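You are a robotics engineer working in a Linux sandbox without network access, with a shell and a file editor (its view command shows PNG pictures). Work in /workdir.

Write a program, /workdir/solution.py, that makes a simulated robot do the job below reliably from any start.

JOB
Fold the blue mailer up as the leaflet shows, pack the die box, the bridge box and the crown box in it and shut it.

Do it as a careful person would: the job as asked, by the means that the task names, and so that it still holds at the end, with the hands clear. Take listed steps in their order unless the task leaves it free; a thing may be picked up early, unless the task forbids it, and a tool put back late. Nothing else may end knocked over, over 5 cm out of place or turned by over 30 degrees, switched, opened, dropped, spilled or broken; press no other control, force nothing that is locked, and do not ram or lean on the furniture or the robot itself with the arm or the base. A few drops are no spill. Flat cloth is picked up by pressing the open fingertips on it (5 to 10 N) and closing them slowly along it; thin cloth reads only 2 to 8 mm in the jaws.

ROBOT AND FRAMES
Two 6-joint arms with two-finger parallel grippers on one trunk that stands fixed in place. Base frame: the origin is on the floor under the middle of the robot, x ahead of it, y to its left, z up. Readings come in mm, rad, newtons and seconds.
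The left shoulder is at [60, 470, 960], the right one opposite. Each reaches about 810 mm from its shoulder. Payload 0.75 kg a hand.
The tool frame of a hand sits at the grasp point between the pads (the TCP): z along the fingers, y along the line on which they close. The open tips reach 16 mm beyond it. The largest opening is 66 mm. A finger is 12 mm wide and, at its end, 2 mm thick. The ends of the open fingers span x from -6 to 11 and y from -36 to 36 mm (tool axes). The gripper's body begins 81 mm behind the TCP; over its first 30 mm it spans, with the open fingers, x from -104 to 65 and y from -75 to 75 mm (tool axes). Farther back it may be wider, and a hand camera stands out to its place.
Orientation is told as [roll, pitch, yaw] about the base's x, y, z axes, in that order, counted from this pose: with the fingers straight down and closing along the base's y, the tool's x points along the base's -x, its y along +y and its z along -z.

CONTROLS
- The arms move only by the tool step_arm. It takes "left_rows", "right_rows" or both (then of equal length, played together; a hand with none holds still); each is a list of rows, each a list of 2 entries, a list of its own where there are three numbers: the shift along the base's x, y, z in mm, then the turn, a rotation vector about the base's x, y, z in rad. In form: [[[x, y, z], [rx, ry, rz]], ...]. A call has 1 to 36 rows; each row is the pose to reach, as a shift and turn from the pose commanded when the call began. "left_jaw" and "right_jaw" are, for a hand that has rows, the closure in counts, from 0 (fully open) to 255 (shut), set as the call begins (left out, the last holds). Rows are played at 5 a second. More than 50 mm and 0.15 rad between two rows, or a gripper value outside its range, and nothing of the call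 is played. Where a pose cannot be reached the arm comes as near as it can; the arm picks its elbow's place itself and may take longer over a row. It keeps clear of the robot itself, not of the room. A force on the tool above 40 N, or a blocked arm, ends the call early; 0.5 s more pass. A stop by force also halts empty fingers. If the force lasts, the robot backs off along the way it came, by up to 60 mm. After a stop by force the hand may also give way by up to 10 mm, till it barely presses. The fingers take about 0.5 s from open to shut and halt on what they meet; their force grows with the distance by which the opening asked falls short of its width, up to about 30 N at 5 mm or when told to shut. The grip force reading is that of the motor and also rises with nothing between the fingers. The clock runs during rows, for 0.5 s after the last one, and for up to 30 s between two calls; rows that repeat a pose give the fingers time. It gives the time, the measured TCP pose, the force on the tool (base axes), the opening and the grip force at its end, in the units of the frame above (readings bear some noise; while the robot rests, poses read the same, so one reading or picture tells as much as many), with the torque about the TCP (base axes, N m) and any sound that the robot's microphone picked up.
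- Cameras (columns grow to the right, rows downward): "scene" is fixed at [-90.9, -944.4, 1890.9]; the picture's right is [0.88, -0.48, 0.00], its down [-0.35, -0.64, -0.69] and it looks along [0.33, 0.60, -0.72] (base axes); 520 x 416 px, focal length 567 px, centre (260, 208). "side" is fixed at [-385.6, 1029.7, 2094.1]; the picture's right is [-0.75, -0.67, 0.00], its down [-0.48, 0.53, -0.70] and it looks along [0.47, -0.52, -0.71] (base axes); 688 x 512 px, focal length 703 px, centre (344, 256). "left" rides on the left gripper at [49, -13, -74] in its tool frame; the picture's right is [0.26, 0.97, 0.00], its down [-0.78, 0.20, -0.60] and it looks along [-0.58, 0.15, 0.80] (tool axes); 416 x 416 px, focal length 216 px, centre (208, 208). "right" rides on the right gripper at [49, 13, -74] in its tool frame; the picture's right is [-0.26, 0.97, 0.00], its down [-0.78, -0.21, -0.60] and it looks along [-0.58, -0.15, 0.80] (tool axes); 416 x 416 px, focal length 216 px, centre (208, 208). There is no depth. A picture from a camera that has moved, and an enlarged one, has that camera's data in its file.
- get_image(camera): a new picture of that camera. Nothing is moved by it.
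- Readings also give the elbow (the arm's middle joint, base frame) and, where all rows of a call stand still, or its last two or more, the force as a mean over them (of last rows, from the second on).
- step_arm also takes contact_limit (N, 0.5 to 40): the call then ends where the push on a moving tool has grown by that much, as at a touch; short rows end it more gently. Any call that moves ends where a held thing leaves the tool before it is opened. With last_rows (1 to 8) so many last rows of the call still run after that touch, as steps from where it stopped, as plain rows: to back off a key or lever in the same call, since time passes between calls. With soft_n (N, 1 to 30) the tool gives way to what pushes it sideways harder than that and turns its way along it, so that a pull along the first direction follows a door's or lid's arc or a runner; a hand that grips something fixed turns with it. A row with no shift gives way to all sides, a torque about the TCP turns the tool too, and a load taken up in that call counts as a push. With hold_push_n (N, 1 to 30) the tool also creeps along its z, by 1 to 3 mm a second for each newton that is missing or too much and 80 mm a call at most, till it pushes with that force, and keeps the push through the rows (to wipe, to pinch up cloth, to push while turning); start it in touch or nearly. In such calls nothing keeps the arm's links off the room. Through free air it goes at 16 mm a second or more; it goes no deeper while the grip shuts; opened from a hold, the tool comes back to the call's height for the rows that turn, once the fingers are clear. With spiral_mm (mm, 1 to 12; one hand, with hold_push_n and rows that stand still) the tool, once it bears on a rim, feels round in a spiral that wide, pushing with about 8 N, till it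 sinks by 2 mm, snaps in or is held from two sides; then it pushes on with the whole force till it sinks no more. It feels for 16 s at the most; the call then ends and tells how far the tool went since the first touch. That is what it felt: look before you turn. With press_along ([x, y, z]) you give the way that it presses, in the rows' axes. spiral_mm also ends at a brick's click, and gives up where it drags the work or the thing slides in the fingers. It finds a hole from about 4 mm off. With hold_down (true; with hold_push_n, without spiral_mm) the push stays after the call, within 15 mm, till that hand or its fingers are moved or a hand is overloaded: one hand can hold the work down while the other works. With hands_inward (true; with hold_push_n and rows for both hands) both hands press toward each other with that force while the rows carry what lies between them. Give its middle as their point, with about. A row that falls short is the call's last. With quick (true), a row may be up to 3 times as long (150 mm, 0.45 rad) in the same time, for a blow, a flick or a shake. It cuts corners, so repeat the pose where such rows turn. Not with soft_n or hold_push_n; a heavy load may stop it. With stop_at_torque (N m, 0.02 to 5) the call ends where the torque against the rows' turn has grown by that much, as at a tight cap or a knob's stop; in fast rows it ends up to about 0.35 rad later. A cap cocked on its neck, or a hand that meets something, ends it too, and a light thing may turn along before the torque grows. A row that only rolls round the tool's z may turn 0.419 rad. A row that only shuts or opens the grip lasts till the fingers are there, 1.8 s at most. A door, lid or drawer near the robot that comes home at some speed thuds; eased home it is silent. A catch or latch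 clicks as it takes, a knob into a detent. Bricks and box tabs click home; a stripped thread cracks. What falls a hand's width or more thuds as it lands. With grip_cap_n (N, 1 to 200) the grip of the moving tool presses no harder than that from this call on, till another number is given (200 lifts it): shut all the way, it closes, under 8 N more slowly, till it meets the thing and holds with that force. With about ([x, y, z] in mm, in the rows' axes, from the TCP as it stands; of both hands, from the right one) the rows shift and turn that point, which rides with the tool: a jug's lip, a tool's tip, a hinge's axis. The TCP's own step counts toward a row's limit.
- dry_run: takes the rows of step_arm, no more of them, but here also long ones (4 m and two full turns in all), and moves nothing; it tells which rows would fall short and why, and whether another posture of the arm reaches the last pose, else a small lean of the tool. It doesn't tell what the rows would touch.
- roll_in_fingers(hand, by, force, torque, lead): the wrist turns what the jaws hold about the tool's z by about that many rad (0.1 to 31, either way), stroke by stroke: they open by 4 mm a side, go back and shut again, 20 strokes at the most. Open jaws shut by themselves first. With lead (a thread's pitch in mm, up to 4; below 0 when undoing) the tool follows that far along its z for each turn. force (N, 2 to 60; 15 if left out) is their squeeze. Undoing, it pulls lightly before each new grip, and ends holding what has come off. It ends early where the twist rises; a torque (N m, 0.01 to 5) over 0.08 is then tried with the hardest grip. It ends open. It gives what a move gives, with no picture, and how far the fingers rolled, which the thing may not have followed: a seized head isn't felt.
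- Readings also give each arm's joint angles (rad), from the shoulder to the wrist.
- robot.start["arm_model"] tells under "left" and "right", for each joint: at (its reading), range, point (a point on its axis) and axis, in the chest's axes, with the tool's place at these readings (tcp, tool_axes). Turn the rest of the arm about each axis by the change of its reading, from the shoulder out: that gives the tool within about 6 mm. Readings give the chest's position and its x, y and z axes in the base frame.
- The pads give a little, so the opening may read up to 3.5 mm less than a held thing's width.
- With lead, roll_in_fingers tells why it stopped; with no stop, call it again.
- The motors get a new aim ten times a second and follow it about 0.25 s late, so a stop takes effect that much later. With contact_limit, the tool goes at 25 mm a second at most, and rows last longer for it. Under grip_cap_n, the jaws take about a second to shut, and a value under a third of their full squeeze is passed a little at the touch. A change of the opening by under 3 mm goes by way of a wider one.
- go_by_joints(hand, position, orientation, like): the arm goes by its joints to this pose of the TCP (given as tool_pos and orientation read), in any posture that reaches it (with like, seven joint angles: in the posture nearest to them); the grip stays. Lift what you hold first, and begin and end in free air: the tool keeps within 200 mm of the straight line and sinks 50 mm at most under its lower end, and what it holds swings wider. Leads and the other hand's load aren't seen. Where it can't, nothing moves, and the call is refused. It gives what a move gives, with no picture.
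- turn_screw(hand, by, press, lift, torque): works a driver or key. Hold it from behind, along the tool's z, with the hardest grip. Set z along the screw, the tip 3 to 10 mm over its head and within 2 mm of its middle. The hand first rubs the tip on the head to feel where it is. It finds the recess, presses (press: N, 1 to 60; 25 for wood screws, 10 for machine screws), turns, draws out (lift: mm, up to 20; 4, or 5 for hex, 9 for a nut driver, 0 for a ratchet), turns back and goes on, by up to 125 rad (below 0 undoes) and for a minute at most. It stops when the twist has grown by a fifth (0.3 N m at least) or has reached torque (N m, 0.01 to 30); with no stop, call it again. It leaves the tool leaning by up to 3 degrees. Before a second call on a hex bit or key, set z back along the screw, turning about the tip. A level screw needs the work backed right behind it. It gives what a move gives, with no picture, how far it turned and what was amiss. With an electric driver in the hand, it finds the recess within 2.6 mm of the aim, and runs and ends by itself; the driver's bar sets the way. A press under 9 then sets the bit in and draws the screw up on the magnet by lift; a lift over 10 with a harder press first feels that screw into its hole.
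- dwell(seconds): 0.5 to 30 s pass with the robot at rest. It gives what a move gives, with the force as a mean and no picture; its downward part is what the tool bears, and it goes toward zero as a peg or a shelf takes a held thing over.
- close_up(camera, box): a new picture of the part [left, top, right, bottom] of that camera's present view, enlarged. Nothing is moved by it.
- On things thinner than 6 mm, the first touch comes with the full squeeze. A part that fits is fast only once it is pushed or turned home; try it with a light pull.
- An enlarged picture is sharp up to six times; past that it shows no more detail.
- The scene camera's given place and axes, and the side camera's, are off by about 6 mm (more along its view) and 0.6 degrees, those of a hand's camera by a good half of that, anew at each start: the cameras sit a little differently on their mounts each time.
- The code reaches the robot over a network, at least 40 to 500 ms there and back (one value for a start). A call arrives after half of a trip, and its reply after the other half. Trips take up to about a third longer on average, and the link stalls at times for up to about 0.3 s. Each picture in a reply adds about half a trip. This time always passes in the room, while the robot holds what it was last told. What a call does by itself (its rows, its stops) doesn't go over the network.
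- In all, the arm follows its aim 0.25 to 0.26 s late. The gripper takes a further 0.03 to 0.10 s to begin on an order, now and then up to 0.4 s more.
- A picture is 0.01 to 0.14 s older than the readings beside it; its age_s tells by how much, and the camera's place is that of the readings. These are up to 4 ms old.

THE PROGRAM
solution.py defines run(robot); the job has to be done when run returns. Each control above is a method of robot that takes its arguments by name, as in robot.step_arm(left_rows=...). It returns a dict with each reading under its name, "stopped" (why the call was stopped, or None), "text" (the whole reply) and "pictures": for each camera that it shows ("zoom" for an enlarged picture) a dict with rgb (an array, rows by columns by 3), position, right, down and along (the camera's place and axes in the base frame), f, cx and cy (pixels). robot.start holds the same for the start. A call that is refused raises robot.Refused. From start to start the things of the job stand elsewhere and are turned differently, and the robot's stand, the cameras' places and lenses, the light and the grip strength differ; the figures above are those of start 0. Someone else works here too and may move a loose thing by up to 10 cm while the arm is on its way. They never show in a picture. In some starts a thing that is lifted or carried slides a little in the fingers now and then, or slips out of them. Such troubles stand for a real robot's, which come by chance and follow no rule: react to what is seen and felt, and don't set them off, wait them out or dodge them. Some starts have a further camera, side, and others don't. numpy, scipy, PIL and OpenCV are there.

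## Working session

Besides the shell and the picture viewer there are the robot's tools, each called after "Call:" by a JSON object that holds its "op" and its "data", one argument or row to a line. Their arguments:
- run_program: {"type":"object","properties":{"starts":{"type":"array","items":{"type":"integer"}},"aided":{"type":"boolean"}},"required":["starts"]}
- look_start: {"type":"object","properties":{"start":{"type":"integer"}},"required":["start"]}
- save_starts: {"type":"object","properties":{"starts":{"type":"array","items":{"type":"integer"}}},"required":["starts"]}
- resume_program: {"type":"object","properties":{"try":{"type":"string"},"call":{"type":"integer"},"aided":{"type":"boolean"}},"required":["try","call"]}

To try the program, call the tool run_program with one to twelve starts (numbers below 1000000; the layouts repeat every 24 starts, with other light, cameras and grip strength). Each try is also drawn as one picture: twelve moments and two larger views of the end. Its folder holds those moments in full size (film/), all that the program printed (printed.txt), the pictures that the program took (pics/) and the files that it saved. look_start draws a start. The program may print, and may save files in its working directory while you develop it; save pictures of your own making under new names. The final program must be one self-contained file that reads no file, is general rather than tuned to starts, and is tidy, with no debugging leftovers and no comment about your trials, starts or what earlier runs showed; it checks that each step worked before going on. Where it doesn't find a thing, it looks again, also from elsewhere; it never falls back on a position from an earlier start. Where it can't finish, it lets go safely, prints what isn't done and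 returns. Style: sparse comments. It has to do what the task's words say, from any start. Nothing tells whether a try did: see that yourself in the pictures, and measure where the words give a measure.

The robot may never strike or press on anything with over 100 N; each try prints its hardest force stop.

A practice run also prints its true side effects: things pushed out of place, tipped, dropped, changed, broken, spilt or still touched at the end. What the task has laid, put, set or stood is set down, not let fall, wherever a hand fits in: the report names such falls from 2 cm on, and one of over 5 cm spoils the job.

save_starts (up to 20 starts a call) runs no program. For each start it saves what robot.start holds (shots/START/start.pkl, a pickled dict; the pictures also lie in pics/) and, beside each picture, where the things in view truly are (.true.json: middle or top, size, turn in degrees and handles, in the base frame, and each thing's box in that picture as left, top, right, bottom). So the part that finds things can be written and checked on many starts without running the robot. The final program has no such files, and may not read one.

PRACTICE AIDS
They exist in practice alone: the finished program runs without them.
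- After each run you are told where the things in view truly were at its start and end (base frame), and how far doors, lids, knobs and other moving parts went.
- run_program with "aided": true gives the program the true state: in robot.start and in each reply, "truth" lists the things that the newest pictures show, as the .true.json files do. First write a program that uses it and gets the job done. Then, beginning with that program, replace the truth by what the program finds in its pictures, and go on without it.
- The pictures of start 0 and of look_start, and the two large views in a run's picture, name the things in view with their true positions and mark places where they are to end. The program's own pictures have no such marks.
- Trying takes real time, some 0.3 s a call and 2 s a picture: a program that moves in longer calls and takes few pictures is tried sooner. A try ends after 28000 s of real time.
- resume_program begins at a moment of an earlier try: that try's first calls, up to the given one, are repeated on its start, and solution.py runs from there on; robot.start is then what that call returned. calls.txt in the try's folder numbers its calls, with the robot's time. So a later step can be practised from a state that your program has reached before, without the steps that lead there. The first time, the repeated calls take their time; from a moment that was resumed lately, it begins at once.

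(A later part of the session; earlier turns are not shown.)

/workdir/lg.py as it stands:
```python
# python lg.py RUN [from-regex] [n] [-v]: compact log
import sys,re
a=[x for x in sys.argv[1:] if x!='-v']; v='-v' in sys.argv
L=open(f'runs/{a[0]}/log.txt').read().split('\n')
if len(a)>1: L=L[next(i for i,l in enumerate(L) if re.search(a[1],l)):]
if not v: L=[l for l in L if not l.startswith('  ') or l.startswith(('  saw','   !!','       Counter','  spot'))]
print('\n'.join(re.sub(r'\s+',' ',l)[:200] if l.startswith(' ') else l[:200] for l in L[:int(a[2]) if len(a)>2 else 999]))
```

```bash
cd /workdir && cat src/board.py; python lg.py 109_start0 . 40 -v | cut -c1-220; for s in 3 6 7 19 21; do echo "== $s"; grep -h "^push\|  push\|spot board" runs/109_start$s/log.txt | cut -c1-170; done
```

```text
# ---------------------------------------------------------------- the board
# Places on the table are complex numbers here.
def flat(p):
    return p[..., 0] + 1j * p[..., 1]


def level(z):
    return np.array([z.real, z.imag, 0])


def _pushes(spread=95.0):
    """How the board goes before a fingertip that sticks to its edge, in its own axes and for ever longer ways.

    Gives the point touched, the edge's inward normal, the fingertip's way, and the board's shift and turn."""
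    edges = [(normal * (1j * offset - depth), normal, normal * np.exp(1j * np.radians(slant)))
             for axis, depth, offsets in ((1, 42.5, range(-100, 101, 20)), (1j, 120, (-24, 0, 24)))
             for normal in (axis, -axis) for offset in offsets for slant in range(-36, 37, 12)]
    point, normal, way = np.array(edges).T
    shift, spin, steps = 0, 0, []
    for length in range(2, 121, 2):
        lever = point * np.exp(1j * spin)
        rate = (lever.conj() * way).imag / (spread ** 2 + abs(lever) ** 2)
        drift = way - 1j * lever * rate
        sticks = abs(np.angle(drift * (normal * np.exp(1j * spin)).conj())) < np.radians(24)
        shift, spin = shift + np.where(sticks, 2 * drift, 1e4), spin + 2 * rate
        if length % 10 == 0:
            steps.append((point, normal, way * length, shift, spin))
    point, normal, way, shift, spin = np.transpose(steps, (1, 2, 0))[:, abs(steps[0][3]) < 1e3]
    return point, normal, way, shift, spin.real


POINT, NORMAL, WAY, SHIFT, SPIN = _pushes()
RIM = np.r_[[x + 1j * y for x in (-42.5, 42.5) for y in np.linspace(-120, 120, 11)], 120j, -120j]


def clearance(*mailers):
    """A function that tells how far places are from these mailers, seen from above; below zero inside them."""
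    free = np.ones((500, 500), np.uint8)
    for m in mailers:
        for R, p, outline in zip(*m.frames(), OUTLINE):
            cv2.fillConvexPoly(free, np.round((p + outline @ R[:, :2].T)[:, :2] / 2 + [0, 250]).astype(np.int32), 0)
    distance = 2 * (cv2.distanceTransform(free, cv2.DIST_L2, 5) - cv2.distanceTransform(1 - free, cv2.DIST_L2, 5))
    return lambda z: distance[np.clip(z.imag / 2 + 250.5, 0, 499).astype(int), np.clip(z.real / 2 + 0.5, 0, 499).astype(int)]


def rim(z, yaw):
    return z[..., None] + np.exp(1j * yaw)[..., None] * RIM


class Mover(Packer):
    def inland(self, z):
        """How far places are from the table's near and right edges."""
        return np.minimum(z.real - self.near, z.imag - self.right_edge)

    def can_touch(self, z, normal, overhang):
        """Whether a hand gets to these places without leaning over the board by more than overhang degrees."""
        reached = False
        for arm in self.arms:
            back = flat(arm.shoulder) - z
            lean = np.interp(abs(back), (585, 640, 725), (0, 14, 40))
            reached = reached | (abs(back) < 725) & (lean * (back * normal.conj()).real < overhang * abs(back))
        return reached & (self.inland(z) > 9)

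    def routes(self, fault):
        """The first pushes of those series of up to three that best mend this fault of the board's place, best first."""
        board, gap = self.blocks['board'], clearance(self.mailer)
        overhang = 8 if any(board.gap(self.blocks[name].p[None]) < 0 for name in BOXES if name in self.blocks) else 28

        def room(z, yaw):
            edge = rim(z, yaw)
            leaflet = np.maximum(682 - edge.real, np.minimum(-35 - edge.imag, 770 - edge.real))
            return np.minimum(np.minimum(gap(edge) - 6, leaflet).min(-1), self.inland(z) - 36)

        z, yaw, first, spent = np.array([flat(board.p)]), np.array([board.yaw]), None, np.zeros(1)
        least, found = min(0, room(z, yaw)[0]), []
        for _ in range(3):
            z, yaw = z[:, None, None], yaw[:, None, None]
            axes = np.exp(1j * yaw)
            touch, z, yaw = z + axes * POINT, z + axes * SHIFT, yaw + SPIN
            good = self.can_touch(touch, axes * NORMAL, overhang) & self.can_touch(touch + axes * WAY, axes * NORMAL, overhang)
            good &= gap(touch) > 22
            good[good] = room(z[good], yaw[good]) >= least
            before, *push = np.nonzero(good := np.logical_and.accumulate(good, -1))
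            z, yaw = z[good], yaw[good]
            first = np.column_stack(push) if first is None else first[before]
            spent = spent[before] + 5 + abs(WAY[tuple(push)]) / 30 + 8 * abs(SPIN[tuple(push)])
            cost = spent + fault(z, yaw)
            order = np.argsort(cost)
            found += [(cost[k], tuple(first[k])) for k in order[:400]]
            cells = np.round(np.column_stack([z.real / 20, z.imag / 20, yaw / 0.15])[order])
            kept = order[np.sort(np.unique(cells, axis=0, return_index=True)[1])[:200]]
            z, yaw, first, spent = z[kept], yaw[kept], first[kept], spent[kept]
        return list(dict.fromkeys(push for _, push in sorted(found)))

    def pusher(self, push):
        """An arm and the poses of its shut hand for this push: before the edge, at it, and at the end."""
        board = self.blocks['board']
        point, normal, way = (board.R @ level(z[push]) for z in (POINT, NORMAL, WAY))
        for dip, arm, aside, roll in itertools.product(range(85, 40, -5), self.arms[::-1], (0, 20, -20), (0, 45, -45, 90, -90)):
            R = pointing(bearing(board.p + point + way / 2 - arm.shoulder) + aside, dip, roll)
            p = board.p + point + sole(R) + 0.5 * UP
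            if arm.room([(p, R), (p + way, R)]) < 0.04:
                continue
            while finger_gap(board.top, p, R, 0) < 0.5:
                p = p - normal
            poses = [(p - 9 * normal, R), (p, R), (p + way, R)]
            if not (self.hindrance(arm, poses[:2], 0, ['board'], alone=True, margin=2)
                    or self.hindrance(arm, poses[2:], 0, list(self.blocks), alone=True)):
                return arm, poses

    def push_board(self, _, fault):
        """Slides the board, with what stands on it, by one push."""
        for push in self.routes(fault)[:60]:
            if found := self.pusher(push):
                break
        else:
            raise Trouble('the board cannot be pushed')
        arm, ((before, R), (touch, _), (end, _)) = found
        board, force = self.blocks['board'], 1.5 * unit(end - touch)
        self.travel(self.other(arm), *self.parking(self.other(arm)), OPEN)
        self.travel(arm, before + 9 * UP, R, 0, 50)
        self.settle(arm)
        self.move({arm: [(before, R, -UP)]}, speed=30)
        self.done.add('board moved')
        for p in np.linspace(touch, end, 2 + int(abs(WAY[push]) / 35))[1:]:
            self.move({arm: [(p, R, force - UP)]}, speed=45)
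            self.settle(arm, within=4)
            self.glimpse('push', arm)
        self.move({arm: [(arm.p - 6 * force + 4 * UP, R), self.over(arm, end - 10 * force, R, 70)]}, speed=70)
        self.travel(arm, *self.parking(arm), OPEN)
        print('   push', arm.name, POINT[push], np.round(WAY[push]), 'from', board.p[:2], np.degrees(board.yaw).round(), 'expect',
              (board.p + board.R @ level(SHIFT[push]))[:2], np.degrees(board.yaw + SPIN[push]).round())
        self.blocks['board'] = Block('board', board.p + board.R @ level(SHIFT[push]), board.yaw + SPIN[push])
        moved = self.find('board', self.blocks['board'].p, 30 + abs(WAY[push]) / 2)
        for name, box in self.blocks.items():
            if name in BOXES and board.gap(box.p[None]) < 0:
                self.blocks[name] = Block(name, moved.p + moved.R @ board.R.T @ (box.p - board.p), box.yaw + moved.yaw - board.yaw)

    def displaced(self, z, yaw):
        """By how much the board is farther from where it was found than it should end."""
        return np.maximum(0, abs(z - flat(self.home.p)) - 18) + np.maximum(0, np.degrees(abs(yaw - self.home.yaw)) - 10)

    def awkward(self, blanks):
        """A measure of how much the board hinders these blanks, or keeps its boxes from the right hand."""
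        board, gap, shoulder = self.blocks['board'], clearance(*blanks), flat(self.right.shoulder)
        seats = [flat((self.blocks[name].p - board.p) @ board.R) for name in BOXES if name in self.blocks]

        def fault(z, yaw):
            total = np.maximum(0, 14 - gap(rim(z, yaw)).min(-1))
            for seat in seats:
                away = (z - shoulder) * np.exp(-1j * yaw) + seat
                wrist = np.hypot(np.maximum(0, abs(away.real) - 15), np.maximum(0, abs(away.imag) - 125))
                total = total + np.maximum(0, wrist - 585) / 2
            return total
        return fault
calibration misfit [0.8 0.6 1.2 1.  0.7 0.8 0.7 0.7 0.7 0.6]
 spot bridge box [455.6 -41.6 745. ] 115 e[3.6 9.4] 1 z754.0 tilt0
 spot crown box [384. -75.8 745. ] 109 e[5. 8.2] 1 z754.0 tilt0
 spot die box [531.8 -4.8 745. ] 121 e[ 2.8 11.2] 1 z755.0 tilt0
 spot board [460.8 -36.1 740. ] 116 e[ 4.8 12.9] 2 z742.0 tilt0
bounds 290.0 -162.0
 saw z0 #32 t44 [392.9 276.2] 11.9 e[-1.1 7.2 0.5] 0.9 0.85
push the board aside
 push #41 at[ -99.4 -381.8 0.5] e[-1.5 -0.8 1.1] F[-13. -4. 7.] w0.0 [471.0, -46.0, 742.0] -63.0
 push #43 at[ -81.1 -387.5 0.7] e[-1.7 1. 1.3] F[-15. -5. 9.] w0.0 [485.0, -42.0, 742.0] -60.0
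 push right (-24+120j) (-24-32j) from [460.8 -36.1] 116.0 expect [487.3 -28.6] 125.0
 spot board [487.7 -29.7 740. ] 120 
 saw z1 #52 t68 [392.6 276.2] 11.9 e[-1.4 7.2 0.5] 0.9 0.85
push the board aside
 push #64 at[ 15.4 -311.1 0.1] e[ 3.6 -4.9 0.9] F[20. 11. -4.] w0.0 [511.0, -66.0, 742.0] -56.0
 push #69 at[ 27.3 -330.6 0.5] e[-1.5 4.3 1.3] F[-14. -2. 7.] w0.0 [527.0, -80.0, 742.0] -53.0
 push #74 at[ 49.2 -369.4 0.2] e[ 3.5 -5.7 1. ] F[ 7. 3. 11.] w0.0 [560.0, -106.0, 742.0] -43.0
 push right (42.5+20j) (-98-21j) from [487.7 -29.7] 120.0 expect [557.9 -98.9] 127.0
 spot board [565.4 -86.4 740. ] 139 
 saw z2 #83 t106 [393.1 276. ] 11.9 e[-0.9 7. 0.5] 0.9 0.86
push the board aside
 resync right [0.3 1.7 0.1 0.1]
 push #96 at[ 113.1 -356. 2.8] e[ 6.6 -9. 1.7] F[-3. -7. 10.] w0.0 [570.0, -126.0, 742.0] -50.0
 push right (42.5-40j) (-20+4j) from [565.4 -86.4] 139.0 expect [ 574.4 -102.6] 136.0
 resync right [0. 1.2 0.1 0.1]
 resync right [1.1 0.1 0.8 0.1]
could not push the board aside: the board was not found
Traceback (most recent call last):
 File "solution.py", line 2232, in advance
 moved, shift, spread = action(arm, *arguments), 6, 0.45 if action == self.shut else 0.22
 ~~~~~~^^^^^^^^^^^^^^^^^
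 File "solution.py", line 2016, in push_board
 moved = self.find('board', self.blocks['board'].p, 30 + abs(WAY[push]) / 2)
 File "solution.py", line 1782, in find
 raise Trouble(f'the {name} was not found')
<run_path>.Trouble: the board was not found

During handling of the above exception, another exception occurred:

Traceback (most recent call last):
== 3
  spot board [521.2 -56.2 740. ] 71  e[-8.8  0.8] -1 z742.0 tilt0
push the board aside
  push #39 at[  24.2 -478.1    3.8] e[1.3 1.2 1.9] F[-13.  -5.   6.] w0.0 [529.0, -42.0, 742.0] -103.0
  push #44 at[  39.1 -458.1    2.8] e[0.7 3.7 0.9] F[16.  4. -4.] w0.0 [527.0, -27.0, 742.0] -96.0
  push #47 at[  56.  -446.7    3.6] e[ 2.2 -2.4  1.7] F[-15.  -6.   8.] w0.0 [533.0, -17.0, 742.0] -92.0
   push right (-42.5-100j) (70+0j) from [521.2 -56.2] 71.0 expect [523.4 -22.3] 92.0
  spot board [521.2 -19.9 740. ] 88  
push the board aside
  push #65 at[ -44.9 -327.5    2.5] e[0.4 0.3 1.8] F[16. 11. -3.] w0.1 [543.0, -37.0, 742.0] -85.0
  push #67 at[ -49.3 -354.5    3.4] e[ 1.9 -0.7  2.7] F[15. 10. -3.] w0.1 [553.0, -56.0, 742.0] -78.0
  push #71 at[ -55.  -382.4    1.8] e[ 2.1 -2.7  1.1] F[-0. -0.  7.] w0.1 [562.0, -76.0, 742.0] -70.0
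   push right (42.5+40j) (-78-17j) from [521.2 -19.9] 88.0 expect [543.9 -88.9] 101.0
  spot board [559.9 -72.4 740. ] 112  
push the board aside
  push #92 at[ -30.  -404.3    0.3] e[ 2.1 -6.4 -0. ] F[-16.  -7.   9.] w0.0 [571.0, -91.0, 742.0] -65.0
  push #96 at[ -38.5 -415.7    1.4] e[-1.9  1.7  1.1] F[-12.   0.   7.] w0.0 [572.0, -101.0, 742.0] -61.0
   push right (42.5+20j) (-39+8j) from [559.9 -72.4] 112.0 expect [ 570.  -107.9] 118.0
  spot board [570.4 -96.9 740. ] 120  
push the board aside
  push #115 at[  24.9 -421.     2.1] e[ 1.  -1.   0.6] F[13.  1. -3.] w0.0 [579.0, -118.0, 742.0] -69.0
   push right (42.5-40j) (-20+4j) from [570.4 -96.9] 120.0 expect [ 573.7 -115.2] 117.0
  spot board [ 570.9 -123.9  740. ] 111  
== 6
  spot board [609.1 -95.6 740. ] 33  e[-3.9  3.4] -2 z742.0 tilt0
push the board aside
  push #43 at[  67.6 -468.     1.8] e[ 1.5 -3.   1.1] F[19. -0. -5.] w0.2 [626.0, -89.0, 742.0] 42.0
   push right (-42.5-100j) (29-6j) from [609.1 -95.6] 33.0 expect [620.8 -89. ] 41.0
  spot board [622. -85. 740.] 41  
push the board aside
  push #64 at[  65.7 -275.1    4.2] e[-9.7 -5.5  1.6] F[-8. 11.  8.] w0.0 [616.0, -107.0, 742.0] 50.0
  push #68 at[  50.1 -280.7    4. ] e[-0.1 -2.6  1.5] F[-3. 15.  8.] w0.0 [612.0, -116.0, 742.0] 54.0
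  push #73 at[  20.4 -289.1    3.8] e[-4.5 -2.3  1.3] F[-7. 17. 10.] w0.0 [601.0, -131.0, 742.0] 61.0
   push left (42.5+80j) (-80+0j) from [622. -85.] 41.0 expect [ 594.1 -122.5] 63.0
  spot board [ 598.8 -130.7  740. ] 59  e[-2.2  0.3] -2 z742.0 tilt0
push the board aside
  push #94 at[   2.6 -291.6    3.1] e[ 0.8 -0.7  2.4] F[19.  8. -4.] w0.0 [597.0, -143.0, 742.0] 66.0
  push #96 at[ -18.1 -308.8    3.6] e[ 0.  -2.7  2.9] F[15.  8. -5.] w0.0 [593.0, -158.0, 742.0] 72.0
   push right (42.5+100j) (-50+0j) from [ 598.8 -130.7] 59.0 expect [ 593.  -155.1] 74.0
  spot board [ 585.2 -149.6  740. ] 69  e[-7.8  8.4] -3 z742.0 tilt0
push the board aside
  push #114 at[ -33.7 -309.3    1.6] e[ 1.  -3.   2.1] F[20.  9. -4.] w0.0 [592.0, -161.0, 742.0] 74.0
   push right (42.5+100j) (-20+4j) from [ 585.2 -149.6] 69.0 expect [ 581.7 -157.9] 75.0
  spot board [ 594.2 -157.1  740. ] 72  e[2.2 3.9] -2 z742.0 tilt0
  pushed #547 at[ 51.  -47.5  39.8] e[-3.3  0.9 -1.3] F[-9. -9.  5.] w0.0 [383.0, 115.0, 741.0]  170.5 -0.7 83.6
  pushed #557 at[-42.5 -51.7  43.7] e[ 3.4 -2.8 -1.7] F[10. 11. -4.] w0.0 [383.0, 115.0, 742.0]  160.2 None 83.5
  pushed #805 at[ 68.1 -30.4 120. ] e[-4.2  1.4 -0.9] F[-9. -8.  4.] w0.1 [363.0, 130.0, 741.0]  172.0 -7.1 None
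  pushed #835 at[ 68.4  33.4 117.7] e[-5.7  1.6 -3. ] F[-10.   5.   3.] w0.0 [365.0, 127.0, 741.0]  172.0 -6.5 None
push the board back
  push #897 at[ 120.  -290.3   -0.4] e[-0.1  2.9  0.4] F[3. 2. 4.] w0.0 [602.0, -138.0, 742.0] 63.0
  push #899 at[ 133.3 -267.5   -0.1] e[ 0.8 -1.7  0.8] F[-15. -12.   5.] w0.0 [610.0, -124.0, 742.0] 57.0
  push #901 at[ 145.6 -238.7   -0.5] e[ 0.7 -0.2  0.3] F[-18. -13.   4.] w0.0 [619.0, -106.0, 742.0] 49.0
   push right (-42.5+80j) (90+0j) from [ 594.2 -157.1] 72.0 expect [ 620.2 -112.1] 46.0
  spot board [ 615.6 -103.2  740. ] 49  
== 7
  spot board [507.  -77.6 740. ] 83  e[-6.  -0.6] 2 z742.0 tilt0
push the board aside
  push #44 at[ 145.1 -270.4   -1.8] e[-0.6 -0.  -1. ] F[ 4.  6. -4.] w0.0 [520.0, -107.0, 742.0] -93.0
  push #47 at[ 154.4 -302.2   -1. ] e[-0.4 -3.3 -0.2] F[ 1.  3. -3.] w0.0 [526.0, -130.0, 742.0] -85.0
  push #49 at[ 163.4 -328.    -1.3] e[-0.6 -0.6 -0.5] F[ 8. 13. -3.] w0.0 [532.0, -151.0, 742.0] -78.0
   push right (42.5+40j) (-88-19j) from [507.  -77.6] 83.0 expect [ 525.1 -156.9] 97.0
  spot board [ 531.  -147.1  740. ] 103  e[-1.   4.9] 0 z742.0 tilt0
== 19
  spot board [450.4 -45.2 740. ] 58  e[ 6.4 -0.2] -0 z742.0 tilt0
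push the board aside
  push #44 at[-130.1 -311.1   -0.8] e[ 2.3 -2.6 -0.3] F[ 8.  4. -4.] w0.0 [472.0, -64.0, 742.0] -119.0
  push #47 at[-128.4 -337.2   -0.6] e[-0.9  0.9 -0.1] F[10.  9. -4.] w0.0 [486.0, -77.0, 742.0] -115.0
  push #49 at[-123.3 -369.1   -0.8] e[-0.7 -1.4 -0.3] F[10.  9. -4.] w0.0 [506.0, -92.0, 742.0] -110.0
  push #51 at[-118.2 -400.7   -0.8] e[-0.4 -3.3 -0.3] F[11.  6. -4.] w0.0 [525.0, -106.0, 742.0] -105.0
   push right (-24+120j) (-49-110j) from [450.4 -45.2] 58.0 expect [525.  -91.6] 83.0
  spot board [532.9 -98.5 740. ] 75  
push the board aside
  push #69 at[  23.9 -501.     0.4] e[-0.2  0.3 -0.3] F[-16.  -5.   5.] w0.0 [530.0, -84.0, 742.0] -98.0
  push #71 at[  41.4 -484.7    0.4] e[-1.   2.  -0.3] F[-16.  -5.   4.] w0.0 [532.0, -66.0, 742.0] -92.0
  push #73 at[  59.9 -472.5    0.6] e[-0.7 -0.3 -0.1] F[-21.  -6.   3.] w0.0 [532.0, -52.0, 742.0] -87.0
   push right (-42.5-40j) (68-15j) from [532.9 -98.5] 75.0 expect [550.8 -46.1] 92.0
  spot board [539.1 -44.1 740. ] 93  
push the board aside
  push #94 at[  10.1 -377.2    0.3] e[ 1.1 -3.7 -0.4] F[-16.  -6.   6.] w0.2 [543.0, -73.0, 742.0] -81.0
  push #98 at[   4.7 -398.4    2.6] e[-0.1  1.4  1.9] F[-14.  -0.   7.] w0.2 [549.0, -89.0, 742.0] -76.0
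  push #103 at[   1.9 -431.6    0.1] e[ 1.4 -5.4 -0.6] F[14.  3. -4.] w0.2 [566.0, -114.0, 742.0] -68.0
   push right (42.5+40j) (-78-17j) from [539.1 -44.1] 93.0 expect [ 568.2 -110.8] 106.0
  spot board [ 569.9 -104.2  740. ] 110  
== 21
  spot board [530.8 -19.3 740. ] 2  e[-1.2 -0.3] -0 z742.0 tilt0
push the board aside
  push #41 at[ 275.9 -128.6    3.7] e[1.2 0.8 2.2] F[-13.   6.   6.] w0.0 [534.0, -45.0, 742.0] -178.0
  push #43 at[ 292.5 -149.8    3.9] e[0.2 0.8 2.4] F[-15.   7.   7.] w0.0 [537.0, -71.0, 742.0] -179.0
  push #48 at[ 312.5 -172.7    5.5] e[ 2.7 -1.   4. ] F[-6.  4. 11.] w0.0 [541.0, -98.0, 742.0] 179.0
  push #53 at[ 331.2 -190.     5.1] e[3.8 2.9 3.6] F[ 2.  5. 12.] w0.0 [545.0, -121.0, 742.0] 176.0
   push left 120j (23-108j) from [530.8 -19.3] 2.0 expect [ 539.8 -125.2] -6.0
  spot board [ 546.8 -105.4  740. ] -1  
push the board aside
  push #74 at[ 321.4 -204.5    2.5] e[ 8.2 -3.2  1. ] F[ -3. -13.   9.] w0.0 [550.0, -142.0, 742.0] 174.0
   push right (-24+120j) (12-27j) from [ 546.8 -105.4] -1.0 expect [ 554.2 -133.7] -3.0
  spot board [ 551.8 -134.7  740. ] -3  e[1.8 7.3] 3 z742.0 tilt0
```

```bash
cd /workdir && cat src/boxes.py src/pack.py; ls runs/109_start0/pics | tail -20 | tr '\n' ' '
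```

```text
# ---------------------------------------------------------------- the other things
# name: size, the patch that marks its top, and how that stands out, from the logarithms of red, green and blue
KINDS = {
    'die box': ((50, 62, 20), (49, 61), lambda r, g, b: np.minimum(np.minimum(r, g), b) / 0.25),
    'bridge box': ((56, 38, 18), (46, 27.5), lambda r, g, b: (b - r) / 0.5),
    'crown box': ((40, 40, 18), (32, 29), lambda r, g, b: (np.maximum(r, b) - g) / 0.2),
    'board': ((85, 240, 5), (85, 240), lambda r, g, b: (b - 2 * r) / 0.15),
}
BOXES = list(KINDS)[:3]


class Block:
    """A box or the board; p is the middle of its underside."""

    def __init__(self, name, p, yaw):
        self.name, self.size, self.p, self.yaw = name, np.array(KINDS[name][0], float), np.array(p, float), yaw
        self.R, self.spot = turn(yaw * UP), (np.array(complex(*p[:2])), np.array(yaw))
        a, b = (np.linspace(-half, half, 2 + int(half / 4.5)) for half in self.size[:2] / 2)
        self.top = self.p + np.stack(np.broadcast_arrays(a[:, None], b, self.size[2]), -1).reshape(-1, 3) @ self.R.T

    def gap(self, points):
        """How far, seen from above, the nearest of these points is; below zero if it lies inside."""
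        off = np.abs((points - self.p) @ self.R[:, :2]) - self.size[:2] / 2
        return (np.linalg.norm(np.maximum(off, 0), axis=1) + np.minimum(off.max(1), 0)).min()


def from_above(view, centre, half, step):
    """The view laid on the level plane through centre, as logarithms of its colours, and where it shows nothing."""
    offsets = np.arange(-half, half + 1) * step
    px, c = view.project(centre + np.stack(np.broadcast_arrays(offsets[:, None], offsets, 0), -1))
    px = np.clip(px, -5, 2000)
    hidden = ~view.within(px) | (c[..., 2] < 30) | (view.sample(view.dark, px) > 0.5)
    return np.log(view.sample(view.rgb, px).astype(np.float32) + 8), hidden


def match(name, view, centre, radius, step, yaws):
    """The likeliest place of a block round centre, and the share of its outline that was seen there."""
    size, patch, contrast = KINDS[name]
    a, b = np.array(patch) / 2 / step
    half, span = int(radius / step + np.hypot(a, b) + 6), max(1, round((4 if name == 'board' else 1.7) / step))
    colours, hidden = from_above(view, centre + size[2] * UP, half, step)
    image = cv2.GaussianBlur(contrast(*colours.transpose(2, 0, 1)), (0, 0), 0.6)
    image[hidden & (colours.max(2) < np.median(colours.max(2)) - 0.5)] = np.nan
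    near = np.hypot(*np.mgrid[-half:half + 1, -half:half + 1]) * step <= radius

    def shifted(values, rows, columns):
        return cv2.warpAffine(values, np.float32([[1, 0, -columns], [0, 1, -rows]]), values.shape)

    best = -1, None
    for yaw in yaws:
        spun = cv2.warpAffine(image, cv2.getRotationMatrix2D((half, half), -np.degrees(yaw), 1), image.shape)
        down, across = (np.nan_to_num(np.tanh(np.roll(spun, -span, k) - np.roll(spun, span, k))) for k in (0, 1))
        down, across = cv2.blur(down, (int(1.7 * b) | 1, 1)), cv2.blur(across, (1, int(1.7 * a) | 1))
        sides = np.array([shifted(down, -a, 0), -shifted(down, a, 0), shifted(across, 0, -b), -shifted(across, 0, b)])
        score = (sides.sum(0) + sides.min(0)) / 5 * near
        at = np.unravel_index(score.argmax(), score.shape)
        if score[at] > best[0]:
            best = score[at], Block(name, centre + turn(yaw * UP) @ np.r_[(np.array(at) - half) * step, 0], yaw)
    return best


def spot(name, views, centre, radius):
    """Searches the views for a block that stands level with centre."""
    step, found = 3.5 if name == 'board' else 1.7, [(0, None)]
    for view in views:
        _, rough = match(name, view, centre, radius, step, np.radians(np.arange(0, 180, 4 if name == 'board' else 7.5)))
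        found.append(match(name, view, rough.p, 3 * step, step / 3, rough.yaw + np.radians(np.arange(-5, 5.1, 0.7))))
    score, block = max(found, key=lambda entry: entry[0])
    return block if score > (0.55 if name == 'board' else 0.72) else None


def table_edges(views, blank):
    """The bounds of the bare table: x toward the robot, x behind the blank, y to the right."""
    centre, half, step = np.array([450, 50, TABLE]), 110, 4
    x, y = centre[:2, None] + np.arange(-half, half + 1) * step
    beside = cdist(np.stack(np.broadcast_arrays(x[:, None], y), -1).reshape(-1, 2), blank.cloud()[::3, :2]).min(1)
    beside = beside.reshape(len(x), len(y))
    votes = 0
    for view in views:
        colours, hidden = from_above(view, centre, half, step)
        looks = np.stack([colours[..., 0] - colours[..., 2], colours[..., 1]], -1)
        sample = ~hidden & (beside > 15) & (beside < 60) & (x[:, None] > blank.p[0])
        if sample.sum() > 150:
            warmth, light = (looks - np.median(looks[sample], 0)).transpose(2, 0, 1)
            votes = votes + np.where((np.abs(warmth) < 0.09) & (light > -0.35), 1, -1) * (~hidden & (beside > 12))
    along = votes[:, np.abs(y - 150) < 270].sum(1)
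    near = x[np.cumsum(along[x < blank.p[0]]).argmin()]
    far = x[np.cumsum(votes[:, np.abs(y - 170) < 90].sum(1) * (x > blank.p[0])).argmax()]
    right = y[np.cumsum(votes[(x > near + 10) & (x < near + 420)].sum(0)[y < 0]).argmin()]
    return near - 8, max(far, blank.cloud()[:, 0].max()), right
# ---------------------------------------------------------------- packing
SEATS = {'die box': (4, 37), 'bridge box': (28, -30), 'crown box': (-17, -25)}


class Packer(Folder):
    def inside(self, p):
        u, v, _ = np.abs(self.mailer.local(p))
        return u < HALF_U and v < HALF_V

    def floor(self, name, p):
        """The point under p on which this block would stand."""
        board = self.blocks.get('board')
        if name == 'board':
            height = 0
        elif self.inside(p):
            height = CARD
        else:
            height = KINDS['board'][0][2] * (not board or board.gap(p[None]) < 0)
        return np.r_[p[:2], TABLE + height]

    def notice(self, name, views, near, radius):
        block = spot(name, views, self.floor(name, near), radius)
        if block and block.p[2] != self.floor(name, block.p)[2]:
            block = spot(name, views, self.floor(name, block.p), 12) or block
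        if block:
            before = self.blocks.get(name, block).yaw
            alike = np.pi / 2 if block.size[0] == block.size[1] else np.pi
            self.blocks[name] = Block(name, block.p, before + (block.yaw - before + alike / 2) % alike - alike / 2)
            self.spotted(self.blocks[name])
            return self.blocks[name]

    def sights(self, centre):
        """Pictures of a part of the table: from the fixed cameras, then from the right hand, from place after place."""
        yield [self.fixed_view(name, centre, 260) for name in self.trusted]
        arm = self.right
        for turned, (x, y) in itertools.product((0, 45), ((0, 0), (100, 0), (-100, 0), (0, 110), (0, -110))):
            target = centre + [x, y, 0]
            pose = self.viewpoint(arm, pointing(bearing(target - arm.shoulder) + turned, 80), target, 300, PAST_FINGERS)
            if not self.hindrance(arm, [pose], OPEN, margin=20):
                self.travel(arm, *pose, OPEN)
                yield [self.hand_view(arm)]

    def find(self, name, near, radius=330):
        for views in self.sights(near):
            if self.notice(name, views, near, radius):
                return self.blocks[name]
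        raise Trouble(f'the {name} was not found')

    def grasp_pose(self, box, spin, lean, tilt=0):
        """Fingers on both sides of the box's first dimension; they lean along its sides, and tilt across them."""
        heading = np.degrees(box.yaw) + 90 + spin
        R = turn(np.radians(tilt) * np.array([cos(heading), sin(heading), 0])) @ pointing(heading, 90 - lean)
        return box.p + (4 + abs(sin(tilt)) * 22) * UP + sole(R), R

    def seat_pose(self, box, grasp, lean, tilt):
        """The hand's pose that sets the box down in its place, and by how many degrees the box then slants.

        The hand leans away from the lid, and tilts away from the nearer side."""
        m, (u, v) = self.mailer, SEATS[box.name]
        R = turn(np.radians(tilt) * np.sign(v) * m.R[:, 0]) @ pointing(np.degrees(m.yaw) + 180, 90 + lean)
        p0, R0 = self.grasp_pose(box, *grasp[:2])
        axes = R @ R0.T @ box.R
        foot = m.at(u, v, CARD / 2) + np.abs(axes[2, :2]) @ box.size[:2] / 2 * UP
        return foot + R @ R0.T @ (p0 - box.p), R, np.degrees(np.arccos(min(1, axes[2, 2])))

    def grasps(self, arm, box):
        spins = (0, 90, 180, 270) if box.size[0] == box.size[1] else (0, 180)
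        for spin, lean in itertools.product(spins, range(-36, 41, 4)):
            for tilt in (0, 4, -4, 8, -8):
                p, R = self.grasp_pose(box, spin, lean, tilt)
                if arm.room([(p, R), (p - 50 * R[:, 2], R), (p + 30 * UP, R)]) > 0.02:
                    yield spin, lean, tilt
                    break

    def handling(self, arm, box):
        """The clear grasp and the clear way to set the box down that slant it least."""
        @functools.cache
        def can_take(grasp):
            return not self.hindrance(arm, [self.grasp_pose(box, *grasp)], OPEN, [box.name, 'board'], margin=2)

        def can_set(grasp, seat, margin):
            p, R, _ = self.seat_pose(box, grasp, *seat)
            return not self.hindrance(arm, [(p + k * UP, R) for k in (0, 35, 75)], box.size[0] + 7, BOXES, margin=margin)

        grasps = [(1.5 * abs(grasp[2]) + 0.15 * abs(grasp[1]) + arm.swing(self.grasp_pose(box, *grasp)[1]), grasp)
                  for grasp in self.grasps(arm, box)]
        for margin in 3.5, 1.5:
            seats = [seat for seat in itertools.product(range(0, 33, 4), (3, 8, 12, 15)) if can_set((0, -seat[0]), seat, margin)]
            pairs = [(rank + self.seat_pose(box, grasp, *seat)[2], grasp, seat) for rank, grasp in grasps for seat in seats]
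            for _, grasp, seat in sorted(pairs):
                if can_take(grasp) and can_set(grasp, seat, margin - 1):
                    return grasp, seat
        raise NoWay(f'the {box.name} is out of reach')

    def pick(self, arm, name):
        box = self.blocks[name]
        for _ in range(5):
            grasp, seat = self.handling(arm, box)
            p, R = self.grasp_pose(box, *grasp)
            self.travel(arm, p - 50 * R[:, 2], R, OPEN, 50)
            self.settle(arm, within=2)
            aimed, box = box, self.notice(name, [self.hand_view(arm)], box.p, 130) or self.find(name, box.p)
            if arm.swing(R) < 0.01 and np.linalg.norm(arm.aim[0] - p) < 55 and np.abs(box.top - aimed.top).max() < 12:
                break
        else:
            raise Trouble(f'the {name} kept moving')
        p, R = self.grasp_pose(box, *grasp)
        print('   grasp', grasp, 'seat', seat, 'slant', round(self.seat_pose(box, grasp, *seat)[2]))
        self.move({arm: [(p - 26 * R[:, 2], R)]}, speed=70)
        self.settle(arm)
        self.move({arm: [(p, R)]}, speed=50)
        self.grip(arm, 0)
        self.glimpse('gripped', arm)
        if abs(arm.width - box.size[0] + 1) > 4:
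            raise Trouble(f'the grasp missed the {name}')
        del self.blocks[name]
        self.move({arm: [self.over(arm, p, R, 45)]}, speed=70)
        return box, grasp, seat

    def pack(self, arm, name):
        """Takes a box round the front of the lid and sets it down inside."""
        near = self.blocks[name].p if name in self.blocks else self.find(name, self.mailer.at(0, -150, 0)).p
        self.stand_back(self.other(arm))
        try:
            box, grasp, seat = self.pick(arm, name)
            p, R, _ = self.seat_pose(box, grasp, *seat)
            self.travel(arm, self.mailer.at(-35, -180, 50), R, arm.width, 45)
            self.travel(arm, p + 80 * UP, R, arm.width)
            near = p
            self.look(None, shift=4)
            p, R, _ = self.seat_pose(box, grasp, *seat)
            self.move({arm: [(p + 75 * UP, R), (p + 55 * UP, R)]}, speed=70)
            self.settle(arm, within=1.5)
            self.move({arm: [(p + 8 * UP, R), (p - UP, R, -2 * UP)]}, speed=45)
            self.glimpse('set', arm)
            self.grip(arm, box.size[0] + 7)
            self.move({arm: [(p + 5 * UP, R), (p + 75 * UP, R)]}, speed=70)
            self.grip(arm, OPEN)
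        except NoWay:
            raise
        except Trouble as trouble:
            print(f'the {name} was not packed: {trouble}')
            self.grip(arm, OPEN)
            self.move({arm: [self.over(arm, arm.p, arm.R, 85)]}, speed=70)
        self.notice(name, [self.hand_view(arm)], near, 70) or self.find(name, near)
124_right.json 124_right.png 128_right.json 128_right.png 130_right.json 130_right.png 132_right.json 132_right.png 134_right.json 134_right.png 137_right.json 137_right.png 139_right.json 139_right.png 141_right.json 141_right.png 143_right.json 143_right.png 146_right.json 146_right.png 
```

```bash
cd /workdir && cat src/eyes.py src/vision.py
```

```text
# ---------------------------------------------------------------- looking
GAZE, PAST_FINGERS = unit([-0.4, 0, 0.92]), unit([-0.17, 0, 1])
EYE = np.array([46.0, 0, -90])


def bearing(vector):
    return np.degrees(np.arctan2(vector[1], vector[0]))


class Watcher(Body):
    """The robot with its cameras and what it knows of the mailer."""

    def __init__(self, robot):
        super().__init__(robot)
        self.fixed = {name: View(picture) for name, picture in robot.start['pictures'].items()
                      if name in ('scene', 'side')}
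        self.trusted = set()
        self.mailer = Mailer(380, 200, 0)

    def hand_view(self, arm):
        picture = self.call('get_image', camera=arm.name)['pictures'][arm.name]
        view = View(picture)
        view.place = arm.camera(picture)
        p, R = arm.tool(arm.q + arm.offset)
        cp, cR = mounted(view.place, arm.mount)
        view.p, view.R = p + R @ cp, R @ cR
        view.cov = np.diag([0.7] * 3 + [0.003] * 3) ** 2
        view.cover(self.left.balls() + self.right.balls())
        return view

    def fixed_view(self, name, centre=None, radius=None):
        """A fixed camera's picture, whole or enlarged round a point."""
        known = self.fixed[name]
        if centre is None:
            view = View(self.call('get_image', camera=name)['pictures'][name])
        else:
            px, c = known.project(centre)
            size = np.array([known.width, known.height])
            half = min(radius * known.f / c[2] / known.height, 0.5) * size
            px = np.clip(px, half, size - half)
            box = [int(k) for k in (*(px - half), *(px + half))]
            view = View(self.call('close_up', camera=name, box=box)['pictures']['zoom'])
        view.p, view.R = known.p.copy(), known.R.copy()
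        view.cov = np.diag([1.0] * 3 + [0.0005] * 3) ** 2
        view.cover(self.left.balls() + self.right.balls())
        return view

    def viewpoint(self, arm, R, target, distance, gaze=GAZE):
        """A pose with these axes from which the hand's camera sees the target, drawn back till it is in reach."""
        p = target - R @ (EYE + gaze * distance)
        while arm.joints(p, R)[2] < 0.55:
            p = p + 10 * unit(arm.shoulder + [150, 0, -50] - p)
        return p, R

    def park(self, *arms):
        self.move({arm: [self.parking(arm)] for arm in arms})

    def parking(self, arm):
        return np.array([350, 70 + 480 * arm.side, 930.0]), pointing(-70 * arm.side)

    def find_blank(self):
        for arm in self.arms:
            self.jump(arm, *self.parking(arm))
        self.move({arm: [arm.aim] for arm in self.arms}, jaws={arm: OPEN for arm in self.arms})
        for y in (None, 400, 250):
            if y:
                self.move({self.left: [((300, y, 1020), pointing(-40))]})
            for views in ([self.fixed_view(name) for name in self.fixed], [self.hand_view(self.left)]):
                self.mailer, score = locate(self.mailer, views, np.radians(np.arange(-180, 180, 6)))
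                if score > 0.45:
                    return
        raise Trouble('the blank was not found')

    def align(self, view, shift, twist):
        """Corrects a poorly known camera by the flat blank; tells whether enough of that was seen."""
        m = self.mailer
        seen, _ = locate(m, [view], m.yaw + np.radians([-8, -4, 0, 4, 8]))
        if np.linalg.norm(seen.p - m.p) < 130:
            spin = turn([0, 0, m.yaw - seen.yaw])
            view.p, view.R = m.p + spin @ (view.p - seen.p), spin @ view.R
        view.cov = np.diag([shift] * 3 + [twist] * 3) ** 2
        fit(m, [view], unsure(), reaches=(25, 20, 15, 12, 8, 5, 3, 2, 1.5, 1.5))
        return view.found.sum() > max(100, 0.45 * view.expected.sum())

    def calibrate(self):
        """Pictures of the flat blank from several poses tell where hands and cameras truly are."""
        poses = {self.left: [(-70, 90, 0), (-90, 55, -100), (-110, 75, 0), (-30, 70, 60), (0, 90, 0)],
                 self.right: [(70, 90, 0), (70, 58, 100), (90, 75, 20), (60, 60, -80), (40, 85, 0)]}
        for attempt in range(3):
            shots, views = [], {arm: [] for arm in self.arms}
            for k in range(5):
                self.move({arm: [self.viewpoint(arm, pointing(*poses[arm][k]),
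                                                self.mailer.p + [40, 90 * arm.side, 0], 250 + 30 * attempt)]
                           for arm in self.arms}, rest=1)
                for arm in self.arms:
                    view = self.hand_view(arm)
                    views[arm].append(view)
                    if self.align(view, 25, 0.06):
                        shots.append((arm, arm.q, view.place, view))
            fingers = {}
            for arm in self.arms:
                fingers[arm], arm.mount = finger_errors(views[arm], views[arm][0].place)
            misfit = adjust(self.arms, self.mailer, shots, fingers) if shots else []
            good = [shot[0] for shot, error in zip(shots, misfit) if error < 2]
            print('calibration misfit', np.round(misfit, 1))
            if min(good.count(arm) for arm in self.arms) >= 4:
                break
            self.find_blank()
        else:
            raise Trouble('the arms could not be calibrated')

    def calibrate_fixed(self):
        for name, known in self.fixed.items():
            view = self.fixed_view(name, self.mailer.at(70, 0, 0), 270)
            if self.align(view, 20, 0.02):
                known.p, known.R = view.p, view.R
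                self.trusted.add(name)




# ---------------------------------------------------------------- seeing the mailer
class View:
    """A picture, its camera's pose, and how unsure that pose is (6 x 6: shift, turn)."""

    def __init__(self, picture):
        self.rgb = np.asarray(picture['rgb'])
        self.f, self.cx, self.cy = picture['f'], picture['cx'], picture['cy']
        self.p = np.array(picture['position'], float)
        axes = np.column_stack([picture['right'], picture['down'], picture['along']])
        self.R = Rotation.from_matrix(axes).as_matrix()
        self.cov = np.diag([6.0] * 3 + [0.01] * 3) ** 2
        self.height, self.width = self.rgb.shape[:2]
        r, g, b = cv2.GaussianBlur(self.rgb.astype(np.float32), (0, 0), 0.7).transpose(2, 0, 1)
        plain = (b < 1.1 * r) & (b > 0.6 * r) & (g > 45)
        ratio = np.median(b[plain] / r[plain]) if plain.sum() > 500 else 0.85
        self.blue = b - ratio * r
        self.tint = self.blue / (b + 8) * np.clip((b - 1.02 * g) / (0.12 * b + 1), 0, 1)
        self.dim = g < 0.75 * np.percentile(g, 85)
        self.cover([])

    def cover(self, balls):
        """Marks what the arms may hide; they are given as groups of balls: centres and radius."""
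        mask = np.zeros(self.tint.shape, np.uint8)
        for centres, radius in balls:
            px, c = self.project(centres)
            for centre, depth in zip(px[c[:, 2] > 15], c[c[:, 2] > 15, 2]):
                cv2.circle(mask, centre.astype(int).tolist(), int(radius * self.f / depth), 1, -1)
        self.dark = (mask & (self.tint < 0.2) & self.dim).astype(np.float32)
        self.votes = np.where(self.tint > 0.25, 1, self.dark - 1)[::2, ::2]

    def project(self, X):
        c = (X - self.p) @ self.R
        depth = np.maximum(c[..., 2], 1e-3)
        return np.stack([self.cx + self.f * c[..., 0] / depth, self.cy + self.f * c[..., 1] / depth], -1), c

    def ray(self, x, y):
        x, y = np.asarray(x, float), np.asarray(y, float)
        return np.stack([(x - self.cx) / self.f, (y - self.cy) / self.f, np.ones_like(x)], -1) @ self.R.T

    def on_plane(self, x, y, z):
        d = self.ray(x, y)
        return self.p + d * ((z - self.p[2]) / d[..., 2])[..., None]

    def within(self, px, border=2):
        return ((px[..., 0] > border) & (px[..., 0] < self.width - border)
                & (px[..., 1] > border) & (px[..., 1] < self.height - border))

    def sample(self, image, px):
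        px = (px - 0.5).astype(np.float32)
        shape = px.shape[:-1]
        px = px.reshape(shape[0], -1, 2)
        out = cv2.remap(image, px, None, cv2.INTER_LINEAR, borderMode=cv2.BORDER_REPLICATE)
        return out.reshape(shape + image.shape[2:])


def cast(frames, eye, X, own):
    """For sight lines to the points X: is another panel in front of them, is one behind."""
    Rs, ps = frames
    front = np.zeros(len(X), bool)
    behind = np.zeros(len(X), bool)
    length = np.linalg.norm(X - eye, axis=1)
    for i in range(len(NAMES)):
        e = (eye - ps[i]) @ Rs[i]
        d = (X - eye) @ Rs[i]
        t = (np.sign(e[2]) * CARD / 2 - e[2]) / np.where(np.abs(d[:, 2]) < 1e-6, 1e-6, d[:, 2])
        uv = e[:2] + d[:, :2] * t[:, None]
        gap = (t - 1) * length
        other = (own != i) & (t > 0)
        front |= other & (gap < -1.0) & _inside(i, uv, 1.0)
        behind |= other & (gap > 1.0) & _inside(i, uv, 1.5)
    return front, behind


def edges_in_view(mailer, view, frames=None):
    """The edge samples that this view should show: panel, place, pixel, outward normal, card behind."""
    Rs, ps = frames = frames or mailer.frames()
    panel, crease = EDGES[:, 0].astype(int), EDGES[:, 5].astype(int)
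    R = Rs[panel]
    X = ps[panel] + np.einsum('nij,nj->ni', R[:, :, :2], EDGES[:, 1:3])
    sight = view.p - X
    facing = (sight * R[:, :, 2]).sum(1) / np.linalg.norm(sight, axis=1)
    X = X + np.sign(facing)[:, None] * R[:, :, 2] * CARD / 2
    out = np.einsum('nij,nj->ni', R[:, :, :2], EDGES[:, 3:5])
    px, c = view.project(X)
    folded = (crease == 0) | ((np.abs(mailer.angle[crease]) > 0.8) & (facing < 0))
    keep = np.flatnonzero(folded & (np.abs(facing) > 0.12) & (c[:, 2] > 30) & view.within(px))
    front, behind = cast(frames, view.p, X[keep], panel[keep])
    keep, behind = keep[~front], behind[~front]
    X, px, out = X[keep], px[keep], out[keep]
    along = view.project(X + 0.5 * np.cross(R[keep, :, 2], out))[0] - px
    normal = along[:, ::-1] * [1, -1] / (np.linalg.norm(along, axis=1)[:, None] + 1e-9)
    normal *= np.sign(((view.project(X + 0.5 * out)[0] - px) * normal).sum(1))[:, None]
    return panel[keep], X, px, normal, behind | (crease[keep] > 0)


def find_edges(view, px, normal, either, reach):
    """Along each normal, the offset in pixels of the likeliest edge of blue card, and its strength."""
    steps = np.arange(-reach - 3, reach + 4.0)
    line = px[:, None] + normal[:, None] * steps[:, None]
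    blue, tint = view.sample(view.blue, line), view.sample(view.tint, line)
    drop = (blue[:, 2:-4] - blue[:, 4:-2]) / (np.maximum(blue[:, 1:-5], blue[:, 5:-1]) + 10)
    drop = np.where(either[:, None], np.maximum(drop, -0.7 * drop), drop)
    dark = view.sample(view.dark, line)
    good = (np.maximum(tint[:, :-6], tint[:, 1:-5]) > 0.25) & view.within(line[:, 3:-3], 1)
    good &= np.minimum(dark[:, 6:], view.sample(view.dark, line + 5 * normal[:, None])[:, 6:]) < 0.5
    peak = np.zeros_like(good)
    peak[:, 1:-1] = (drop[:, 1:-1] >= drop[:, :-2]) & (drop[:, 1:-1] > drop[:, 2:])
    score = np.minimum(drop, 0.35) * good * peak * np.exp(-0.7 * (steps[3:-3] / reach) ** 2)
    k = np.clip(score.argmax(1), 1, score.shape[1] - 2)
    n = np.arange(len(k))
    a, b, c = drop[n, k - 1], drop[n, k], drop[n, k + 1]
    offset = steps[3:-3][k] + np.clip(0.5 * (a - c) / np.minimum(a - 2 * b + c, -1e-6), -0.5, 0.5)
    return offset, np.where(score[n, k] > 0.02, np.clip((b - 0.06) / 0.16, 0, 1), 0)


def fit(mailer, views, sigma, reaches=(12, 8, 5, 3, 2, 1.5, 1.5), trust=np.ones(len(NAMES))):
    """Moves the mailer and the views' cameras till the model's edges lie on the pictures' edges.

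    sigma: how unsure shift (3), turn (3) and the creases are beforehand. reaches: search widths in mm.
    Returns how unsure they are afterwards; each view gets its cov and the share of edges found."""
    count = 5 + len(NAMES)
    size = count + 6 * len(views)
    prior = np.zeros((size, size))
    prior[:count, :count] = np.diag(1 / np.maximum(sigma, 1e-5) ** 2)
    for k, view in enumerate(views):
        at = slice(count + 6 * k, count + 6 * k + 6)
        prior[at, at] = np.linalg.inv(view.cov)
    moved = np.zeros(size)
    for reach in reaches:
        Rs, ps = frames = mailer.frames()
        axes = np.einsum('nij,nj->ni', Rs, AXIS)[1:]
        pivots = (ps + np.einsum('nij,nj->ni', Rs, PIVOT))[1:]
        rows, offsets, weights, scales, owners = [], [], [], [], []
        for k, view in enumerate(views):
            panel, X, px, normal, either = edges_in_view(mailer, view, frames)
            view.found, view.expected = np.zeros((2, len(NAMES)))
            if len(X) < 5:
                continue
            view.expected = np.bincount(panel, view.sample(view.dark, (px + 3 * normal)[:, None])[:, 0] < 0.5, len(NAMES))
            c = view.project(X)[1]
            mm = c[:, 2] / view.f
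            offset, strength = find_edges(view, px, normal, either, int(np.clip(reach / np.median(mm), 2.5, 40)))
            pull = np.column_stack([normal, -(normal * c[:, :2]).sum(1) / c[:, 2]]) @ view.R.T
            J = np.zeros((len(X), size))
            J[:, :3], J[:, 3:6] = pull, np.cross(X - mailer.p, pull)
            J[:, 6:count] = np.einsum('nji,ni->nj', np.cross(axes, X[:, None] - pivots), pull) * MOVES[panel, 1:]
            J[:, count + 6 * k:count + 6 * k + 6] = -np.hstack([pull, np.cross(X - view.p, pull)])
            rows.append(J)
            offsets.append(offset * mm)
            weights.append(trust[panel] * strength / (1.2 ** 2 + mm ** 2))
            scales.append(np.maximum(0.4 * reach, 0.8 * mm))
            owners.append((view, panel, strength))
        if not rows:
            return np.asarray(sigma)
        J, offset, weight, scale = map(np.concatenate, (rows, offsets, weights, scales))
        step = np.zeros(size)
        for _ in range(4):
            robust = 1 / (1 + ((offset - J @ step) / scale) ** 2) ** 2
            Jw = J * (weight * robust)[:, None]
            H = Jw.T @ J + prior
            step = np.linalg.solve(H, Jw.T @ offset - prior @ moved)
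        moved += step
        mailer.p, mailer.R = mailer.p + step[:3], turn(step[3:6]) @ mailer.R
        mailer.angle[1:] += step[6:count]
        for k, view in enumerate(views):
            s = step[count + 6 * k:count + 6 * k + 6]
            view.p, view.R = view.p + s[:3], turn(s[3:]) @ view.R
        for view, panel, strength in owners:
            view.found = np.bincount(panel, (strength > 0.3) * (robust[:len(panel)] > 0.2), len(NAMES))
            robust = robust[len(panel):]
    cov = np.linalg.inv(H)
    for k, view in enumerate(views):
        view.cov_after = cov[count + 6 * k:count + 6 * k + 6, count + 6 * k:count + 6 * k + 6]
    return np.sqrt(np.diag(cov)[:count])


def agreement(mailer, views):
    """How well the model explains the pictures: edges where it has them, and blue all over its silhouette."""
    Rs, ps = frames = mailer.frames()
    total = 0
    for view in views:
        _, X, px, normal, either = edges_in_view(mailer, view, frames)
        if len(X) < 5:
            continue
        mm = np.linalg.norm(mailer.p - view.p) / view.f
        offset, strength = find_edges(view, px, normal, either, int(max(3, 3 / mm)))
        total += (strength * np.exp(-0.5 * (offset * mm) ** 2 / (1.5 ** 2 + mm ** 2))).sum()
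        total -= 0.25 * (view.sample(view.dark, px[:, None]) < 0.5).sum()
        shape = np.zeros(view.votes.shape, np.uint8)
        for R, p, outline in zip(Rs, ps, OUTLINE):
            corners, c = view.project(p + outline @ R[:, :2].T)
            if c[:, 2].min() > 10:
                cv2.fillPoly(shape, [np.round(4 * corners - 4).astype(np.int32)], 1, shift=3)
        total += (view.votes * shape).sum() * (2 * mm) ** 2 / 80
    return total


def estimate(mailer, views, sigma):
    """Like fit, but creases that are very unsure are first tried over their whole range."""
    loose = np.r_[False, sigma[6:] > 0.07]
    fit(mailer, [copy.copy(view) for view in views], np.where(np.r_[[False] * 5, loose], 0, sigma),
        trust=1.0 - MOVES[:, loose].any(1))
    expected = mailer.angle.copy()
    for i in np.tile(np.flatnonzero(loose), 1 + (loose.sum() > 1)):
        offsets = np.arange(-3 * sigma[5 + i], 3 * sigma[5 + i], 0.05)
        offsets = offsets[(expected[i] + offsets > -0.15) | (expected[i] < -0.15)]
        scores = []
        for offset in offsets:
            mailer.angle[i] = expected[i] + offset
            scores.append(agreement(mailer, views) - 1.5 * (offset / sigma[5 + i]) ** 2)
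        mailer.angle[i] = expected[i] + offsets[np.argmax(scores)]
    fit(mailer, views, np.minimum(sigma, np.r_[3, 3, 3, np.full(len(NAMES) + 2, 0.04)]), reaches=(4, 3, 2, 1.5))
    # Pictures tell angles only to some degrees, so small departures from what was expected count for little.
    change = mailer.angle - expected
    mailer.angle = expected + change * np.clip(np.abs(change) / 0.2, 0.2, 1)


def unsure(shift=0.0, yaw=0.0, lift=0.0, tilt=0.0, creases=0.0, **named):
    """The sigma for fit, from mm and degrees."""
    sigma = np.r_[shift, shift, lift, np.radians([tilt, tilt, yaw]), np.full(len(NAMES) - 1, np.radians(creases))]
    for i, name in enumerate(NAMES):
        kind = name if isinstance(name, str) else name[0]
        if kind in named:
            sigma[5 + i] = np.radians(named[kind])
    return sigma


def locate(mailer, views, yaws, scale=4.0):
    """Searches the whole table for the mailer's silhouette; gives the best match and how well it matches."""
    xs, ys = np.arange(-100, 1000, scale), np.arange(-600, 900, scale)
    grid = np.stack(np.broadcast_arrays(xs[:, None], ys, TABLE + CARD), -1)
    maps = []
    for view in views:
        px, c = view.project(grid)
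        seen = view.within(px) & (c[..., 2] > 30)
        px = np.clip(px, -5, 2000)
        blue, hidden = view.sample(view.tint, px) > 0.25, view.sample(view.dark, px) > 0.5
        maps.append((seen * np.where(blue, 1, np.where(hidden, -0.1, -1))).astype(np.float32))
    half, best = int(330 / scale), (-1, mailer)
    for yaw in yaws:
        trial = mailer.copy()
        trial.R = turn([0, 0, yaw])
        Rs, ps = trial.frames()
        score, area = 0, 0
        for view, seen in zip(views, maps):
            shape = np.zeros((2 * half + 1, 2 * half + 1), np.uint8)
            for R, p, outline in zip(Rs, ps, OUTLINE):
                d = p + outline @ R[:, :2].T - view.p
                flat = view.p + d * ((TABLE + CARD - view.p[2]) / np.minimum(d[:, 2:], -20)) - trial.p
                cv2.fillConvexPoly(shape, np.round(flat[:, 1::-1] / scale + half).astype(np.int32), 1)
            rim = cv2.dilate(shape, np.ones((9, 9), np.uint8)) - shape
            score = score + cv2.filter2D(seen, -1, shape.astype(np.float32), borderType=cv2.BORDER_CONSTANT)
            score = score - cv2.filter2D(np.maximum(seen, 0), -1, rim.astype(np.float32), borderType=cv2.BORDER_CONSTANT)
            area += int(shape.sum())
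        i, j = np.unravel_index(score.argmax(), score.shape)
        if score[i, j] / area > best[0]:
            trial.p = np.array([xs[i], ys[j], TABLE + CARD / 2])
            best = score[i, j] / area, trial
    return best[1], best[0]




def share_found(views):
    return sum(view.found.sum() for view in views) / (sum(view.expected.sum() for view in views) + 30)
```

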